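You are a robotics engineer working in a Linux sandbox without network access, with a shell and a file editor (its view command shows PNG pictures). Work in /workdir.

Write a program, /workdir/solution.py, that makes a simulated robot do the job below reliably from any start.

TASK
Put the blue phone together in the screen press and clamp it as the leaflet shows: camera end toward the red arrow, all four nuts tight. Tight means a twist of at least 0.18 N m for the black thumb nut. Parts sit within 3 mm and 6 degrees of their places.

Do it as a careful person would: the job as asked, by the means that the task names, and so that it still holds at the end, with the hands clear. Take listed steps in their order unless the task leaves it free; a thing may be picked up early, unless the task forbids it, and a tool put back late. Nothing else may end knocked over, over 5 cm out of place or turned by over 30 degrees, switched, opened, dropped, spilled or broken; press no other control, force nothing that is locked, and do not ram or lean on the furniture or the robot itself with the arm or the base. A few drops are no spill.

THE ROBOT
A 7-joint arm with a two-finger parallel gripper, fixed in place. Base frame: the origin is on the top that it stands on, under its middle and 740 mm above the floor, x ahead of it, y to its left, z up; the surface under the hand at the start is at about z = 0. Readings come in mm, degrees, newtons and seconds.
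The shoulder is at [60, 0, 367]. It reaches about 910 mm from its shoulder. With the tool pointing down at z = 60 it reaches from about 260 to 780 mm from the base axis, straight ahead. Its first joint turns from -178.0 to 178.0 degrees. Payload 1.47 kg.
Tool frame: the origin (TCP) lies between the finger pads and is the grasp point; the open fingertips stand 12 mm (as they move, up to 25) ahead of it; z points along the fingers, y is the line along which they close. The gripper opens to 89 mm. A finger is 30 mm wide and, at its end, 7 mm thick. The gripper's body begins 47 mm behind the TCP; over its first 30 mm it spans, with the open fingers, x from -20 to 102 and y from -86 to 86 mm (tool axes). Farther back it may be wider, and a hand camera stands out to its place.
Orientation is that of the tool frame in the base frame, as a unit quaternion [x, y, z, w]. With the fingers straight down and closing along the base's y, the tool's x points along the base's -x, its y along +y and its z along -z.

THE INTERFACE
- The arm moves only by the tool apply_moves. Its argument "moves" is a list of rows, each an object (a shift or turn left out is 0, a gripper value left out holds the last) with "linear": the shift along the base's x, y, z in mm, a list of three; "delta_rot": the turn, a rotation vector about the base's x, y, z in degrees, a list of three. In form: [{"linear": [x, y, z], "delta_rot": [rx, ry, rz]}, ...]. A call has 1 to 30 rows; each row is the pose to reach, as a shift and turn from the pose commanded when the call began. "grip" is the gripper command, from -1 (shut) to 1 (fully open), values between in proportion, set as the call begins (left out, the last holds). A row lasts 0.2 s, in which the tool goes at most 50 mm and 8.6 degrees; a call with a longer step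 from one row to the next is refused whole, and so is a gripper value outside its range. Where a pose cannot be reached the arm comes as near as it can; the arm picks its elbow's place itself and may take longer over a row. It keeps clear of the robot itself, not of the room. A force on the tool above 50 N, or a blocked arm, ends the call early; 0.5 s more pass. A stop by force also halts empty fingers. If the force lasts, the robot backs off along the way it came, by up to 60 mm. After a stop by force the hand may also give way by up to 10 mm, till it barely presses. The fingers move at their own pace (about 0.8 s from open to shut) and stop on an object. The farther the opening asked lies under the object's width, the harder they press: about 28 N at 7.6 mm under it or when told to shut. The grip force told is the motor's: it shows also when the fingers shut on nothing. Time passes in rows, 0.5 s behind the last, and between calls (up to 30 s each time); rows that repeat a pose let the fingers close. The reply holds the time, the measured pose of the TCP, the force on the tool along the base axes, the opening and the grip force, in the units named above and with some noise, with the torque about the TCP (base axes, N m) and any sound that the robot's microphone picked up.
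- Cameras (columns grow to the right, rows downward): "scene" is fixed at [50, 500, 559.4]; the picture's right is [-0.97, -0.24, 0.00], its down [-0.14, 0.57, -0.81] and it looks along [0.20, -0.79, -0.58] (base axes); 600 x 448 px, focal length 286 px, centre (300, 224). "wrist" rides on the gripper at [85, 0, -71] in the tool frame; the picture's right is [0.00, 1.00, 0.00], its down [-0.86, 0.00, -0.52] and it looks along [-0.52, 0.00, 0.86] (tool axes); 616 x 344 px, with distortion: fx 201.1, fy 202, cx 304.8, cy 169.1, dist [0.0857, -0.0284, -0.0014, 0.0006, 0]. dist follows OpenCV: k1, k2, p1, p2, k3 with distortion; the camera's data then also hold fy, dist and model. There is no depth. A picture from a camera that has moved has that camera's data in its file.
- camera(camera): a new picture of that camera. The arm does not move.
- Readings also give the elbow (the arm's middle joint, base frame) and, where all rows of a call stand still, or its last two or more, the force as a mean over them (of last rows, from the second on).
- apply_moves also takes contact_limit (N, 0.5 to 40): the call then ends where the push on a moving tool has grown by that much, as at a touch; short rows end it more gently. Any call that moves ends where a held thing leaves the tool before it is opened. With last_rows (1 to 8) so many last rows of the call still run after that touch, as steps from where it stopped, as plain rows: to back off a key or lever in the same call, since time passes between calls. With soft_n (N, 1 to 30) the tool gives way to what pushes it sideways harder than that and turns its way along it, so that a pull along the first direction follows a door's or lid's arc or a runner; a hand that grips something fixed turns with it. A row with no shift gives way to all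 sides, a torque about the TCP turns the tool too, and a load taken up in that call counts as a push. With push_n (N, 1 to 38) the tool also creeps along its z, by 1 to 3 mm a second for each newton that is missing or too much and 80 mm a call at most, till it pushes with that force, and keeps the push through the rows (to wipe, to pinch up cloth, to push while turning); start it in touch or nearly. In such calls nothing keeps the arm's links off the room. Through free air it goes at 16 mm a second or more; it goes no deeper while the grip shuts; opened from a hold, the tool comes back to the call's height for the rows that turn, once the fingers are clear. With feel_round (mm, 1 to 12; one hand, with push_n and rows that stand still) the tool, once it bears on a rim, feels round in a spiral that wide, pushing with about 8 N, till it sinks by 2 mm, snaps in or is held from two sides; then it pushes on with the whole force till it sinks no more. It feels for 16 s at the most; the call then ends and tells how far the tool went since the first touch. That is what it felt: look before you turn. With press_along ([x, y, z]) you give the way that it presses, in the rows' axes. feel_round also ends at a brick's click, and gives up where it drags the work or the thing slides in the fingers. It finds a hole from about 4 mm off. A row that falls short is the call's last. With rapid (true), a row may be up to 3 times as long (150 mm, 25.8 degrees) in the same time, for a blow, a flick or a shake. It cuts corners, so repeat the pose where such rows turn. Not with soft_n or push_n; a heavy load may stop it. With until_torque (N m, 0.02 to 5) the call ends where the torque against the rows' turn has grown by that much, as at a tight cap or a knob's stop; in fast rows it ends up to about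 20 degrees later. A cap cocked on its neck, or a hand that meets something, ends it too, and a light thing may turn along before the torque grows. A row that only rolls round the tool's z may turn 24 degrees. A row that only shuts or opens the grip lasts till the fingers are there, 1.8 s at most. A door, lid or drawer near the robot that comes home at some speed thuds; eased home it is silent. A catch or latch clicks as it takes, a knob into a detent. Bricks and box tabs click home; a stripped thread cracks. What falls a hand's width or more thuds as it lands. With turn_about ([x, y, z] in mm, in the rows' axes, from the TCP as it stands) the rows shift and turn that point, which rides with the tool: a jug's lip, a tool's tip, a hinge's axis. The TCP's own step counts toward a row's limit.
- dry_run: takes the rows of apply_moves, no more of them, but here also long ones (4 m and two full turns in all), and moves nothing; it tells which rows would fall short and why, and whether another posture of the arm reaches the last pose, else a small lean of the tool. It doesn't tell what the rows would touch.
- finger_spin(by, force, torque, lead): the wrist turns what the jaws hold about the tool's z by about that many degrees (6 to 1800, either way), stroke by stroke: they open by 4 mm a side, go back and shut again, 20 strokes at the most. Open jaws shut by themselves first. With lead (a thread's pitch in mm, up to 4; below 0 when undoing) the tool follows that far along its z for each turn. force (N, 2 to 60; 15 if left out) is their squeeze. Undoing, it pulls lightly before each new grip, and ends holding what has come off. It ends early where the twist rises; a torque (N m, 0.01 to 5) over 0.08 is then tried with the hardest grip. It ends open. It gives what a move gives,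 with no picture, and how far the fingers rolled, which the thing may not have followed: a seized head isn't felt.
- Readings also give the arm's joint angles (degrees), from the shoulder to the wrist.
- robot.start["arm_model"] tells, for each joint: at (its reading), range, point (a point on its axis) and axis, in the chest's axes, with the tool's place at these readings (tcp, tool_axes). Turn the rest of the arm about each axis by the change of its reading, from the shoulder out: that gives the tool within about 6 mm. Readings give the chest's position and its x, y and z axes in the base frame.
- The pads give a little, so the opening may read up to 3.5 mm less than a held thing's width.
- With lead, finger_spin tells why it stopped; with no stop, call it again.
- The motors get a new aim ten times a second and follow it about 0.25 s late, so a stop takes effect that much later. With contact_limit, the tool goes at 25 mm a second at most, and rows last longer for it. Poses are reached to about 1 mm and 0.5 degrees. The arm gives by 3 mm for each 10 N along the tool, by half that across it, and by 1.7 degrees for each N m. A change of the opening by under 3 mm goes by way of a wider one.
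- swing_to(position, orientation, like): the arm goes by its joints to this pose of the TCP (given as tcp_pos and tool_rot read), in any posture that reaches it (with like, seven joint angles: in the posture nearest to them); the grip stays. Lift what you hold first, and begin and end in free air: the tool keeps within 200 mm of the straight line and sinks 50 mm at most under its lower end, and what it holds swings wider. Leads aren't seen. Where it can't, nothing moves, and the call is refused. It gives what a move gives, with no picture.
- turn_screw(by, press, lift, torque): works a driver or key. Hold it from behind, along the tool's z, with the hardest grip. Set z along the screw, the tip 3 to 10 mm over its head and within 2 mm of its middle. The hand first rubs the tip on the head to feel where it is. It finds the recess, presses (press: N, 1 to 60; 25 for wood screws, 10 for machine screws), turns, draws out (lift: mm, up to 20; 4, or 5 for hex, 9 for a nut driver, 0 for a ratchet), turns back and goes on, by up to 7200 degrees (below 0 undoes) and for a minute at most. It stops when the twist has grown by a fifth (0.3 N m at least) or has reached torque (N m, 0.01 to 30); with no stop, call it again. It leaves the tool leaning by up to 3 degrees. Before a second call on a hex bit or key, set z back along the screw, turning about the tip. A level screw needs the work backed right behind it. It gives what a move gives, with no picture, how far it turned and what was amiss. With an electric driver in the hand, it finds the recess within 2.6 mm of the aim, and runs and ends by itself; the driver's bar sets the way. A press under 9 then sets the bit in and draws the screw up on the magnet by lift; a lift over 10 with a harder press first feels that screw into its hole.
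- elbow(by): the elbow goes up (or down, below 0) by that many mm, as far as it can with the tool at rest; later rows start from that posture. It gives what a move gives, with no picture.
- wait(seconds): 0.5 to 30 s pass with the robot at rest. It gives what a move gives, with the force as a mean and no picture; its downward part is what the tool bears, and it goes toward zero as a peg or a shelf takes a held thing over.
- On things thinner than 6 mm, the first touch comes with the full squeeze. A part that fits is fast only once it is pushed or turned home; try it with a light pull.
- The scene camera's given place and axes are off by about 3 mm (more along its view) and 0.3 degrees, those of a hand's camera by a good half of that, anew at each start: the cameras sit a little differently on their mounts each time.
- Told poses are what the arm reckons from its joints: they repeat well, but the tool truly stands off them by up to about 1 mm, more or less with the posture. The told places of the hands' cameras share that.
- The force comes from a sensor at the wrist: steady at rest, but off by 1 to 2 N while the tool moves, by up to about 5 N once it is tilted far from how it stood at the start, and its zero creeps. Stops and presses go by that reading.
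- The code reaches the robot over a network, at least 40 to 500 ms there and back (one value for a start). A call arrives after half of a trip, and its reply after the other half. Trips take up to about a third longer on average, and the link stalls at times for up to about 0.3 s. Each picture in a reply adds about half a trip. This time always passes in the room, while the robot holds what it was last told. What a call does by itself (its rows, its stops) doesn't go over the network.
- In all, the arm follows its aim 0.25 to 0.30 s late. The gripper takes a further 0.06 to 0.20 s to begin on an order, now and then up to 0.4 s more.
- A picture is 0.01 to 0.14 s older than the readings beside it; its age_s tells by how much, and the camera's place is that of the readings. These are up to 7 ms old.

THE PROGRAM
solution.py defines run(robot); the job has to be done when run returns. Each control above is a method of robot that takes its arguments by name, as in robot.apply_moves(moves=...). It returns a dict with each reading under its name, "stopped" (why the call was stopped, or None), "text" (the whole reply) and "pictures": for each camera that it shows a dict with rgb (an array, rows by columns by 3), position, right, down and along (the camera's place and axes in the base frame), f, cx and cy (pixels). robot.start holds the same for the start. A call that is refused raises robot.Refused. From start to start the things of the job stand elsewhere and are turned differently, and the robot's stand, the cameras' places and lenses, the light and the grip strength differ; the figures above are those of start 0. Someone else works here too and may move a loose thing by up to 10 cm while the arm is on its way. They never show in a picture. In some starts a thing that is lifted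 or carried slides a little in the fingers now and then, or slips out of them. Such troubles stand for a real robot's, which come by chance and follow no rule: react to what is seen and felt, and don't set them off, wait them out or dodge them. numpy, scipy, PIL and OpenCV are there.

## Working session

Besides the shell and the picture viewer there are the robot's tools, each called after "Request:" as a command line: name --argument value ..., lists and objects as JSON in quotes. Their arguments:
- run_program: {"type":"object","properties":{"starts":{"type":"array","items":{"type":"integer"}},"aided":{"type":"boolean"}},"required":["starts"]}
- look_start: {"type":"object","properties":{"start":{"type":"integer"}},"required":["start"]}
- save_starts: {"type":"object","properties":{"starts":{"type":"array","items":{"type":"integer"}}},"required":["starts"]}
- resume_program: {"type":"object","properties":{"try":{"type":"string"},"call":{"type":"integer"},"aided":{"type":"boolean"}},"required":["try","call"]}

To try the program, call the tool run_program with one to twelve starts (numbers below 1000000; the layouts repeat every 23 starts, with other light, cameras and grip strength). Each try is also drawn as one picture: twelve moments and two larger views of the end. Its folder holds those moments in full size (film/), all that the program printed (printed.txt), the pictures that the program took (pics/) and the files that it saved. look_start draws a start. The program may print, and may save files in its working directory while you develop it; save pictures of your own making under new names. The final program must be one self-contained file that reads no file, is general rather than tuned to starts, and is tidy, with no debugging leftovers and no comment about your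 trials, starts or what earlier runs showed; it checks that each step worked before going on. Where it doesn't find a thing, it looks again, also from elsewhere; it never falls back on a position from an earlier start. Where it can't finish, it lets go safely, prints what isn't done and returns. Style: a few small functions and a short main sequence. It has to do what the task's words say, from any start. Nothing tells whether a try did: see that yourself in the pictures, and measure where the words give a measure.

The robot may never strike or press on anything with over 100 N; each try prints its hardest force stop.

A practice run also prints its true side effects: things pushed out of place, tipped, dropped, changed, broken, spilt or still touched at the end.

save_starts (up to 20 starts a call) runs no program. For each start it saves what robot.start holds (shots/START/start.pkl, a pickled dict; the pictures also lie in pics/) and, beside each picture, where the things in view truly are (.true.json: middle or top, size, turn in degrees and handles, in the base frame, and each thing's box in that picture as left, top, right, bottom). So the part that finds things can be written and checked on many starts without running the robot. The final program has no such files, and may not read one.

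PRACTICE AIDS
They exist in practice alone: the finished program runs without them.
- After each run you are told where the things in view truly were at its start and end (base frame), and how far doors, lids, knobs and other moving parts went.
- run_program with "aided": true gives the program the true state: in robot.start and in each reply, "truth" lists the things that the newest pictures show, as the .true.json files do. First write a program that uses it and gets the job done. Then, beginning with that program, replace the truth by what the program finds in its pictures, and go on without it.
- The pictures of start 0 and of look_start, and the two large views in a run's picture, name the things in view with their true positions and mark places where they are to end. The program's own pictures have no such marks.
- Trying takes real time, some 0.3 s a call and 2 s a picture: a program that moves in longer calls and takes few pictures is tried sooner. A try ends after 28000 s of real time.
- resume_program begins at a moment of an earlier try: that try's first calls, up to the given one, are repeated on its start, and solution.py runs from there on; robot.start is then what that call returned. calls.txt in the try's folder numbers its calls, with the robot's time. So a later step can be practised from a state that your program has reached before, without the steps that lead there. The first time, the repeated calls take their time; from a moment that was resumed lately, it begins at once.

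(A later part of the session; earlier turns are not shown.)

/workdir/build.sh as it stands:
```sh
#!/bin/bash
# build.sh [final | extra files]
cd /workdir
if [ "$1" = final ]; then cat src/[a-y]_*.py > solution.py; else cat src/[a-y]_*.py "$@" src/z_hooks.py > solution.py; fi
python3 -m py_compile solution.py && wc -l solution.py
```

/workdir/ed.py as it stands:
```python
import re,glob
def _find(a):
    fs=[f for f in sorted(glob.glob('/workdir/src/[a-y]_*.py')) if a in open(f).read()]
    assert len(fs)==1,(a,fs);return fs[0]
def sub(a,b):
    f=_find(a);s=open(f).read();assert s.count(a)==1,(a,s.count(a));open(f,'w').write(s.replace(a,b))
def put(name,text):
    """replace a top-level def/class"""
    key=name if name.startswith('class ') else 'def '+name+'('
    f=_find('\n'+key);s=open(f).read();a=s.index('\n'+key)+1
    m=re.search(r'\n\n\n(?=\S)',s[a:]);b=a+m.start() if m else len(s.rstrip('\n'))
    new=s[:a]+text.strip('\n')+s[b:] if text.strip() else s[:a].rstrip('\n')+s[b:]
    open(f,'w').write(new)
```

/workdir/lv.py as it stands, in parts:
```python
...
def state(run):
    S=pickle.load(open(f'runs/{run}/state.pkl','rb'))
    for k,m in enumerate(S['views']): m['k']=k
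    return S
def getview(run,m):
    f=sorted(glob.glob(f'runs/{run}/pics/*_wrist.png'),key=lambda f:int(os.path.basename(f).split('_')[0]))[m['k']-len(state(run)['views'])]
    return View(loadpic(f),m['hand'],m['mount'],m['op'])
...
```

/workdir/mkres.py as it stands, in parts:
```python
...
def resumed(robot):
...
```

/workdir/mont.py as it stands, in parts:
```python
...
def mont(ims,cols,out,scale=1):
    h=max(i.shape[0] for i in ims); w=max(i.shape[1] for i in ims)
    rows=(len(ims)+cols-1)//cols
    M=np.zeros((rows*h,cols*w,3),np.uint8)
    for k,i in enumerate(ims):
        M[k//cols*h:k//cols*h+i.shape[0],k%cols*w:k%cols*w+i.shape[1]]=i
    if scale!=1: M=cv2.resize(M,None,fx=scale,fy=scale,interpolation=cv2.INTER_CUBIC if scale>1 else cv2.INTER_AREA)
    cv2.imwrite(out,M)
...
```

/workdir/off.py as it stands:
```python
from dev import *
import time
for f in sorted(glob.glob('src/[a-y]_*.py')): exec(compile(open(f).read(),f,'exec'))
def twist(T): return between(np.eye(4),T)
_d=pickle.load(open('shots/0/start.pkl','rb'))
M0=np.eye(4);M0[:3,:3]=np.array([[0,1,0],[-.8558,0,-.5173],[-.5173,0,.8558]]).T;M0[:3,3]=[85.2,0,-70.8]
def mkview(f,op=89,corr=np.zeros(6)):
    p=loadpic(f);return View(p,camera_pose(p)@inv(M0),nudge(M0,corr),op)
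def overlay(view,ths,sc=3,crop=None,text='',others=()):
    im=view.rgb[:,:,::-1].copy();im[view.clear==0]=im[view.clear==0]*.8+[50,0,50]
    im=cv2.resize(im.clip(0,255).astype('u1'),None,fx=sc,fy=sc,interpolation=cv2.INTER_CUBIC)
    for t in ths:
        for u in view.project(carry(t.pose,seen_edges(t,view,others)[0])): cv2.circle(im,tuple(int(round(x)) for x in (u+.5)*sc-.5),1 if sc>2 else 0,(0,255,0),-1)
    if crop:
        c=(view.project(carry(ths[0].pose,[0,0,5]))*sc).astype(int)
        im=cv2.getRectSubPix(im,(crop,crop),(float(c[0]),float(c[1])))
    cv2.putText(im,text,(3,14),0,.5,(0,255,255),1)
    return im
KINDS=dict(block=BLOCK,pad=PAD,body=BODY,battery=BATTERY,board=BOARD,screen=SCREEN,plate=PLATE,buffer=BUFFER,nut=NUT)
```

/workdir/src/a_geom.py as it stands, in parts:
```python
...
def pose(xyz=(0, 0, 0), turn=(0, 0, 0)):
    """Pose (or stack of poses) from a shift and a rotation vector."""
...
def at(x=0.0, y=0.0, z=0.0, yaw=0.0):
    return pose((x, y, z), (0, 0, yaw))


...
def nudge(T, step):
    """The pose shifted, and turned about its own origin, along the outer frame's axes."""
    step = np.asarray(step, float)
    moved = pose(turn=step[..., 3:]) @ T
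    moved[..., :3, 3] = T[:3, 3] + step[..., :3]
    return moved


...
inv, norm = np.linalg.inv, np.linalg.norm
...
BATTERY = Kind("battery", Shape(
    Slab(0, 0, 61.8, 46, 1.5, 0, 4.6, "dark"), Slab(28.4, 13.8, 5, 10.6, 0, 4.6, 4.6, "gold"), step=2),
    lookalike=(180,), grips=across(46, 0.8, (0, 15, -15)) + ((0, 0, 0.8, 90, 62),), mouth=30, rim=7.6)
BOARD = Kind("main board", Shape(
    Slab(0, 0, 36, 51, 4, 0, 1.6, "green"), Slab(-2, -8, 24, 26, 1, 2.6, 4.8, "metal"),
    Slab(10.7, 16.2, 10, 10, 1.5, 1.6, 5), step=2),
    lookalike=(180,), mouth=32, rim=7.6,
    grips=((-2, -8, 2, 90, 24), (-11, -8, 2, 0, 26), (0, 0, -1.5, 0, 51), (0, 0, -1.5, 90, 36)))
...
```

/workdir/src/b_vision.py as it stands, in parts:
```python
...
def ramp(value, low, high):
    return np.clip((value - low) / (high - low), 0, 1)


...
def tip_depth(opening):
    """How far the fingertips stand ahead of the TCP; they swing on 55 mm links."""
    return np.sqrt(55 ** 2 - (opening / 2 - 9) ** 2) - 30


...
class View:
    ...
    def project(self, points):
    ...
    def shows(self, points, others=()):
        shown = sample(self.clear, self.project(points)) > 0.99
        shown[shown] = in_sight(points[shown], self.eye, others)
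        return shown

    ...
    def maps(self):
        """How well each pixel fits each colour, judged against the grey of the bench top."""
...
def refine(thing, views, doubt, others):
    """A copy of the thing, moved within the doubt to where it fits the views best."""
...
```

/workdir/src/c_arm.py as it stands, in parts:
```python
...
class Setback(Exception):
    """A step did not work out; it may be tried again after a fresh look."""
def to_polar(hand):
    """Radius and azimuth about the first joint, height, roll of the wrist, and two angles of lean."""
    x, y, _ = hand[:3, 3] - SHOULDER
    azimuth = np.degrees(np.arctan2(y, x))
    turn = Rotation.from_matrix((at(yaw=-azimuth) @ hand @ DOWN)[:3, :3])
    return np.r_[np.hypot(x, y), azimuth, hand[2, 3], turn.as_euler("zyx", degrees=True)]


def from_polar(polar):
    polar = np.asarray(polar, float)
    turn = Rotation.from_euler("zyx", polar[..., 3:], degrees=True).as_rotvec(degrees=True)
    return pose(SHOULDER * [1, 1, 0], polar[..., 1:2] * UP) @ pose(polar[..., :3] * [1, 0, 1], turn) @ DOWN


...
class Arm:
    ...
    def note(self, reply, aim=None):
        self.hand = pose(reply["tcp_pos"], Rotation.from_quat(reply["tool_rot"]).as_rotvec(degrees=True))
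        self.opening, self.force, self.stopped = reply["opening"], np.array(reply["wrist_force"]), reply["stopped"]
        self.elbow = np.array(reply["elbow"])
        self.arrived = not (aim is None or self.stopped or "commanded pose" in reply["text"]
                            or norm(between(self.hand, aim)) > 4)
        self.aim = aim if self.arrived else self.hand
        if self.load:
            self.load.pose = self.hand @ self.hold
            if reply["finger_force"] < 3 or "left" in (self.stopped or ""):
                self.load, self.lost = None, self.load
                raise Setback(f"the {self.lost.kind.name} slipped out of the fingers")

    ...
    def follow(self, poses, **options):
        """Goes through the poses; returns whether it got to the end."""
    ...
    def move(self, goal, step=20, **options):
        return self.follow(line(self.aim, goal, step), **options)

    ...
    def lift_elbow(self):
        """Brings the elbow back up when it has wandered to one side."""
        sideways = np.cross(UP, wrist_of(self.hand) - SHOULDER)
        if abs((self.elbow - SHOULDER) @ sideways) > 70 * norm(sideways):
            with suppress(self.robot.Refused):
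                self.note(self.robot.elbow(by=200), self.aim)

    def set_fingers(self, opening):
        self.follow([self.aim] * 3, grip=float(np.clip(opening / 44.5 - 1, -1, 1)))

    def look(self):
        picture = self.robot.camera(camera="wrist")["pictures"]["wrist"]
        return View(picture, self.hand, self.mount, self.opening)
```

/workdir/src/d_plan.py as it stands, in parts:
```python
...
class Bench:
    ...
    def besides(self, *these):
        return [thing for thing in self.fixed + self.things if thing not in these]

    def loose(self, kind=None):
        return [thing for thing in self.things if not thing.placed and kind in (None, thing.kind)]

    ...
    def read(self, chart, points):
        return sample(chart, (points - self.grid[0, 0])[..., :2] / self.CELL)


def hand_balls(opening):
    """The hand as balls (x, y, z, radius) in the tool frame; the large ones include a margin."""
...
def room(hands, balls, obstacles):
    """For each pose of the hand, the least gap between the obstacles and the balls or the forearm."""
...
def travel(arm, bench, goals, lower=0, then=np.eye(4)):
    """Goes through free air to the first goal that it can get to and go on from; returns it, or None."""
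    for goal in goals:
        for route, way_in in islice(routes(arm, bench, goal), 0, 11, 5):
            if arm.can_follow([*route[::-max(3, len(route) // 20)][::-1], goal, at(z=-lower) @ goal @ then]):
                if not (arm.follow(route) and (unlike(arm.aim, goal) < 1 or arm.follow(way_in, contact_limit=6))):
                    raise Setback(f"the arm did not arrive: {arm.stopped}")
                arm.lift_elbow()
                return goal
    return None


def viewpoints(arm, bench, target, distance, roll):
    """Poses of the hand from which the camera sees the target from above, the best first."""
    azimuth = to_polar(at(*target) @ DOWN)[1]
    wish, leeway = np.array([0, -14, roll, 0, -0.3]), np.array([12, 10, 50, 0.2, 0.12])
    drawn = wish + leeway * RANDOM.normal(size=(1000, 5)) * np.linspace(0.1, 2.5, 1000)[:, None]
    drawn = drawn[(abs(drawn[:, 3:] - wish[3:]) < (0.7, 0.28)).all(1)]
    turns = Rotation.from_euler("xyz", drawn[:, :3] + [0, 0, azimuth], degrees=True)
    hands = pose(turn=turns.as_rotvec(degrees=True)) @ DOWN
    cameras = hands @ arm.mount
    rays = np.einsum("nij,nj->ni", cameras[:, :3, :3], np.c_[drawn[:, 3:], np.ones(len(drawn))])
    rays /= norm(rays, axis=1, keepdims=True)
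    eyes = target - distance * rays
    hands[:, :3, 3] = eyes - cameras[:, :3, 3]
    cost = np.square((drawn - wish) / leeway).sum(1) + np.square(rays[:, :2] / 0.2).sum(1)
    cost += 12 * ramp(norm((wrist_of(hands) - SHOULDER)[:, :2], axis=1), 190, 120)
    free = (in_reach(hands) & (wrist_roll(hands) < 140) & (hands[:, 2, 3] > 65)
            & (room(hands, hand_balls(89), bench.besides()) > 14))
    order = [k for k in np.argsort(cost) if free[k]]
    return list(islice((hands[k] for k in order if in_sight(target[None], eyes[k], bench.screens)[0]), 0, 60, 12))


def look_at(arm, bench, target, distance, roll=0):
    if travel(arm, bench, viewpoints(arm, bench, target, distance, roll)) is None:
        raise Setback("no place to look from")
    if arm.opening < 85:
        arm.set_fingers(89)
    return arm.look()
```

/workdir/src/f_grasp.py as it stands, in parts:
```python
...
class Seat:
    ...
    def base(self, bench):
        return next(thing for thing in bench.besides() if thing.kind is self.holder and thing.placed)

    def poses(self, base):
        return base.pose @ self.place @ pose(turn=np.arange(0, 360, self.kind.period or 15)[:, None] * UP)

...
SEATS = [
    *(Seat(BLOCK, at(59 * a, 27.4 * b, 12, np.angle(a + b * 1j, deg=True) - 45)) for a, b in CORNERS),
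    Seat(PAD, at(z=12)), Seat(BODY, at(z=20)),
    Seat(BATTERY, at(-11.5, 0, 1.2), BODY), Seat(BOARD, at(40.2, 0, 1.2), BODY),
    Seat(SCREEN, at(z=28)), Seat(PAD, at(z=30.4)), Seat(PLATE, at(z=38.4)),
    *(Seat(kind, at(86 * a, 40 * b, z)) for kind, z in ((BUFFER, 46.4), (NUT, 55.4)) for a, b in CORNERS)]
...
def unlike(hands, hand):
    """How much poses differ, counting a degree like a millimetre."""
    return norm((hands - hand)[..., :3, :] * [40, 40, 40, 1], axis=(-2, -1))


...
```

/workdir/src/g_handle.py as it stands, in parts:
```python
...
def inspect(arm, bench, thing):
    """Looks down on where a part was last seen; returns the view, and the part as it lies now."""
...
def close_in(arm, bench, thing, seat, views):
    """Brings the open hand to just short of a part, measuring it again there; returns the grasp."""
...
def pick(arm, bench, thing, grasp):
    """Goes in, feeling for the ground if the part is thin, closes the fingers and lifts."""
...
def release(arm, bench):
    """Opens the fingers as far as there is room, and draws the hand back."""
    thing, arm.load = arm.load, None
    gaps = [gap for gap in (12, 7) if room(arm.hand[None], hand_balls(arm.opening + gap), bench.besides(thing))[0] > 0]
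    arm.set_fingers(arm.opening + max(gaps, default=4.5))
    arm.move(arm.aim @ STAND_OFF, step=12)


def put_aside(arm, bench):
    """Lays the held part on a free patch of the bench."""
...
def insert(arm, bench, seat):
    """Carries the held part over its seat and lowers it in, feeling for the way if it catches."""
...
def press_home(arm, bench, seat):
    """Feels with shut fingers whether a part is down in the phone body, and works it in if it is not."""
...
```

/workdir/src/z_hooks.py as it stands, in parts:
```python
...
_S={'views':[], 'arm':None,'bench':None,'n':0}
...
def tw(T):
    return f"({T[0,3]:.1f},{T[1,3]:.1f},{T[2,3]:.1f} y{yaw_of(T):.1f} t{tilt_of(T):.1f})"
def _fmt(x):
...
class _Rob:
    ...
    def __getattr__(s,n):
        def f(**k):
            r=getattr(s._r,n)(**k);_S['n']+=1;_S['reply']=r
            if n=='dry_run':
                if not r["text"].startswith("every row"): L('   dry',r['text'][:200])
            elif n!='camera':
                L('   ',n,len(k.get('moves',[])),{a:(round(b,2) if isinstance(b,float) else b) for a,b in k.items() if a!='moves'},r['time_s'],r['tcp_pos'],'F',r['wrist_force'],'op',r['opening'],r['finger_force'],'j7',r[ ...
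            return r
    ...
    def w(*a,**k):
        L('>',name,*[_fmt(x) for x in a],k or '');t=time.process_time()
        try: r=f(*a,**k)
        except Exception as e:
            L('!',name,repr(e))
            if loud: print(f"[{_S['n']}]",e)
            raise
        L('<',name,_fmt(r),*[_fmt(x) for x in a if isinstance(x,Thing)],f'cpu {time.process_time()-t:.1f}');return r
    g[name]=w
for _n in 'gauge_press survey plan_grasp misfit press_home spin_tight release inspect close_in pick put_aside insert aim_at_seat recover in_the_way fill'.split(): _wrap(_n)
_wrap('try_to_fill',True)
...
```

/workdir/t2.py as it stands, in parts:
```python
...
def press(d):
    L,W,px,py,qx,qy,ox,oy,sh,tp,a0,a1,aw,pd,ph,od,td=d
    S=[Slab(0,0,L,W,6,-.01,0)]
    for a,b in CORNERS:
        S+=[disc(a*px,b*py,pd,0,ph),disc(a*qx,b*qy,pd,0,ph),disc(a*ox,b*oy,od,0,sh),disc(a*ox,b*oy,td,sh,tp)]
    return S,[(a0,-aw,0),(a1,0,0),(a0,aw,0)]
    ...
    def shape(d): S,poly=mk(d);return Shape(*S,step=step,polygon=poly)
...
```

```bash
cd /workdir && python3 - <<'EOF'
from ed import *
sub('''        self.elbow = np.array(reply["elbow"])
''','''        self.elbow, self.joints = np.array(reply["elbow"]), reply["joint angles"]
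''')
sub('''def viewpoints(''','''def untwist(arm, bench):
    """Work close to the column can turn the forearm over; high above the bench it is swung back."""
    azimuth = np.clip(to_polar(arm.hand)[1], -60, 60)
    high = from_polar([380, azimuth, 350, np.clip(to_polar(arm.hand)[3] + arm.joints[6] / 2, -120, 120), 0, 0])
    if travel(arm, bench, [high]) is not None:
        with suppress(arm.robot.Refused):
            turn = Rotation.from_matrix(high[:3, :3]).as_quat()
            arm.note(arm.robot.swing_to(position=high[:3, 3].tolist(), orientation=turn.tolist(),
                                        like=[float(azimuth), -15, 0, 130, 0, 60, 0]))


def viewpoints(''')
sub('''def look_at(arm, bench, target, distance, roll=0):
''','''def look_at(arm, bench, target, distance, roll=0):
    if abs(arm.joints[4]) > 80:
        untwist(arm, bench)
''')
sub('''room(hands, hand_balls(89), bench.besides()) > 14))''','''room(hands, np.r_[hand_balls(89), hand_balls(arm.opening)], bench.besides()) > 14))''')
sub('''                if not (arm.follow(route) and (unlike(arm.aim, goal) < 1 or arm.follow(way_in, contact_limit=6))):
                    raise Setback(f"the arm did not arrive: {arm.stopped}")
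                arm.lift_elbow()
                return goal
''','''                if arm.follow(route) and (unlike(arm.aim, goal) < 1 or arm.follow(way_in, contact_limit=6)):
                    arm.lift_elbow()
                    return goal
                if arm.stopped:
                    arm.move(at(z=15) @ arm.aim, contact_limit=10)
                    raise Setback("something is in the way of the hand")
                break
''')
s=open('src/z_hooks.py').read()
s=s.replace("""'j7',r['joint angles'][6]""","""'j57',*[int(r['joint angles'][k]) for k in (4,6)]""").replace('misfit press_home','misfit untwist press_home')
open('src/z_hooks.py','w').write(s)
EOF
python3 mkres.py 017_start1 344; cat > x1.py <<'EOF'

def run(robot):
    arm,bench=resumed(robot)
    for d in (.15,.3,.6,1.2,2.5):
        E=[]
        for k in range(7):
            arm.move(at(d*(-1)**k)@arm.aim);E.append((arm.hand-arm.aim)[:3,3])
        print(d,np.diff(E,axis=0).std(0).round(2).tolist())
    def tr(n):
        return [((inv(bench.press.pose)@[*t['centre'],1])[:3],t['yaw'],t['tilt'],t['foot_top_z']) for t in _S['reply']['truth'] if n in t['name']]
    def slide(b,seat):
        print('home',press_home(arm,bench,seat));above=arm.aim;body=seat.base(bench)
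        for d in ((5,0),(-5,0),(0,5),(0,-5)):
            arm.move(at(z=-17)@above,step=1.2,contact_limit=2.5);z=arm.hand[2,3]-tip_depth(0)
            arm.move(nudge(arm.aim,[*(bench.press.pose[:3,:2]@d),0,0,0]),step=.5,push_n=3)
            arm.move(at(z=25)@arm.hand);arm.set_fingers(80);v=arm.look()
            b.pose=seat.poses(body)[0];g=refine(b,[v],(2,2,.01,.01,.01,2),bench.besides(b,body))
            print(d,round(z,1),tr(b.kind.name),tw(inv(body.pose)@g.pose),g.sureness)
            arm.set_fingers(0);arm.move(above)
        print('body',tr('phone body'),tw(inv(bench.press.pose)@body.pose))
    b=bench.loose(BATTERY)[0];slide(b,SEATS[6]);b.placed=True
    v,b=inspect(arm,bench,bench.loose(BOARD)[0])
    g=close_in(arm,bench,b,SEATS[7],[v]);pick(arm,bench,b,g);print(_fmt(g))
    if not g.direct:
        put_aside(arm,bench);v,b=inspect(arm,bench,b);pick(arm,bench,b,close_in(arm,bench,b,SEATS[7],[v]))
    insert(arm,bench,SEATS[7]);release(arm,bench);b.pose[2,3]=21;slide(b,SEATS[7])
EOF
./build.sh x_state.py x1.py
```

```text
view 344 None
1528 solution.py
```

Request:
resume_program --try "017_start1" --call 344 --aided true

```text
start 1: the program ran to its end; ended at 882 s after 135 calls; force stops 0; side effects: none; picture: runs/018_start1/film.png
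truly, at the start (base frame, mm): cream corner block middle [269.0, -227.0, 11.0], turned 143.0 degrees; cream corner block middle [215.0, -218.0, 11.0], turned 5.0 degrees; cream corner block middle [481.0, -146.0, 11.0], turned -124.0 degrees; cream corner block middle [409.0, -175.0, 11.0], turned 133.0 degrees; red press pad middle [45.0, -247.0, 4.0], turned 65.0 degrees; red press pad middle [284.0, -124.0, 4.0], turned 15.0 degrees; blue phone body middle [5.0, -459.0, 4.0], turned 118.0 degrees; small main board middle [309.0, -632.0, 11.0], turned -107.0 degrees; slim black battery middle [351.0, -557.0, 8.0], turned -91.0 degrees; white touch screen middle [113.0, -675.0, 7.0], turned -4.0 degrees; clear press plate middle [335.0, -410.0, 16.0], turned -90.0 degrees; yellow buffer middle [384.0, -126.0, 5.0], turned -41.0 degrees; yellow buffer middle [142.0, -177.0, 5.0], turned -117.0 degrees; yellow buffer middle [324.0, -220.0, 5.0], turned -152.0 degrees; yellow buffer middle [99.0, -364.0, 5.0], turned -67.0 degrees; black thumb nut middle [119.0, -480.0, 7.0], turned -169.0 degrees
truly, at the end (base frame, mm): cream corner block middle [163.0, -464.0, 23.0], turned 179.0 degrees; cream corner block middle [162.0, -346.0, 23.0], turned 90.0 degrees; cream corner block middle [218.0, -464.0, 23.0], turned -90.0 degrees; cream corner block middle [218.0, -346.0, 23.0], turned 0.0 degrees; red press pad middle [190.0, -405.0, 16.0], turned 90.0 degrees; red press pad middle [284.0, -124.0, 4.0], turned 15.0 degrees; blue phone body middle [190.0, -406.0, 24.0], turned -90.0 degrees; small main board middle [189.0, -445.0, 24.0], turned -90.0 degrees; slim black battery middle [190.0, -392.0, 24.0], turned -90.0 degrees; white touch screen middle [113.0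, -675.0, 7.0], turned -4.0 degrees; clear press plate middle [335.0, -410.0, 16.0], turned -90.0 degrees; yellow buffer middle [142.0, -177.0, 5.0], turned -117.0 degrees; yellow buffer middle [99.0, -364.0, 5.0], turned -67.0 degrees; black thumb nut middle [119.0, -480.0, 7.0], turned -169.0 degrees; black thumb nut middle [448.0, -707.0, 7.0], turned 81.0 degrees; black thumb nut middle [187.0, -570.0, 7.0], turned -62.0 degrees
0.15 [0.15, 0.0, 0.0]
0.3 [0.3, 0.0, 0.0]
0.6 [0.58, 0.0, 0.0]
1.2 [0.23, 0.72, 0.45]
2.5 [0.1, 0.44, 0.28]
home True
(5, 0) 25.8 [(array([-12.3,   0.4,  24. ]), -90.0, 0, [22.0, 26.0])] (-13.5,0.1,1.2 y-0.2 t0.0) 0.4605371775264177
(-5, 0) 25.9 [(array([-13.3,   0.4,  24. ]), -90.0, 0, [22.0, 26.0])] (-14.6,-0.6,1.2 y-0.2 t0.0) 0.5343553113285372
(0, 5) 26.2 [(array([-13.3,   0.4,  24. ]), -90.0, 0, [22.0, 26.0])] (-13.9,-0.1,1.2 y-0.1 t0.0) 0.5458436408502403
(0, -5) 25.7 [(array([-12.3,  -1.6,  24. ]), -90.0, 0, [22.0, 26.0])] (-13.2,-1.0,1.2 y-0.2 t0.0) 0.553064793986045
body [(array([ 0.7, -0.6, 24. ]), -90.0, 0, [20.0, 28.0])] (0.8,-0.2,19.8 y-0.1 t0.0)
{hand=(301.9,-620.0,32.6 y-15.4 t19.7) width=24 opening=31 direct=True cost=1.43}
home True
(5, 0) 26.6 [(array([41.7, -0.6, 24. ]), -90.0, 0, [22.0, 27.0])] (40.4,-0.7,1.2 y-0.1 t0.0) 0.5786375673856795
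(-5, 0) 26.6 [(array([39.7,  0.4, 24. ]), -90.0, 0, [22.0, 27.0])] (38.4,-0.0,1.2 y-0.2 t0.0) 0.5988660518791977
(0, 5) 26.5 [(array([40.7,  1.4, 24. ]), -90.0, 0, [22.0, 27.0])] (39.3,0.4,1.2 y0.3 t0.0) 0.5611091071659751
(0, -5) 26.6 [(array([40.7, -1.6, 24. ]), -90.0, 0, [22.0, 27.0])] (39.7,-1.4,1.2 y0.5 t0.0) 0.5802524995752046
body [(array([ 1.7, -0.6, 24. ]), -90.0, 0, [20.0, 28.0])] (0.8,-0.2,19.8 y-0.1 t0.0)
calls 479 cpu 14
```

```bash
cd /workdir && python3 - <<'EOF'
from lv import *
ims=[]
for run,n in (('017_start7',170),('017_start7',353),('017_start3',165),('017_start11',180)):
    m=min(state(run)['views'],key=lambda m:abs(m['n']-n));v=getview(run,m)
    logs=np.log(v.smooth+10);w=logs[...,0]-logs[...,2]
    ar=cv2.medianBlur((w[::3,::3]*200+128).clip(0,255).astype('u1'),27);ar=(cv2.resize(ar,w.shape[::-1]).astype('f4')-128)/200
    c=np.stack([v.maps['pale'],0*w,ramp(w-ar,.03,.1)*ramp(w-ar,.45,.3)],-1)*255
    ims+=[v.rgb[:250,130:490,::-1].astype('u1'),c[:250,130:490].astype('u1')]
mont(ims,4,'tmp/a.png')
EOF
```

```text
(no output)
```

View /workdir/tmp/a.png

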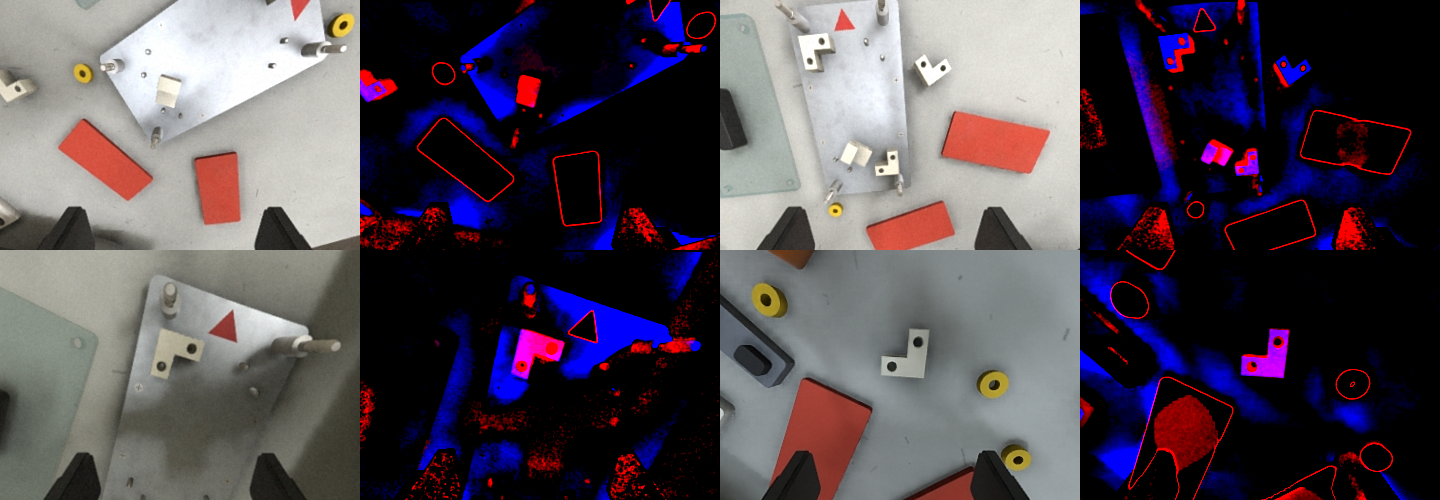

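```bash
cd /workdir && python3 - <<'EOF'
from lv import *
ims=[];run='017_start7'
for m in state(run)['views']:
    for t in m['truth']:
        if 'corner' in t['name'] and t['tilt']==90:
            v=getview(run,m);c=np.array(t['centre']);r=v.eye-c
            if norm(r)<260 and r[2]/norm(r)<.9 and v.shows(c[None])[0]:
                u=v.project(c);im=cv2.resize(cv2.getRectSubPix(v.rgb[...,::-1].astype('u1'),(80,80),tuple(map(float,u))),None,fx=3,fy=3,interpolation=cv2.INTER_CUBIC)
                cv2.putText(im,f"{m['n']} {r.astype(int)}",(2,12),0,.4,(0,0,255));ims.append(im)
mont(ims[:12],6,'tmp/a.png')
EOF
```

```text
(no output)
```

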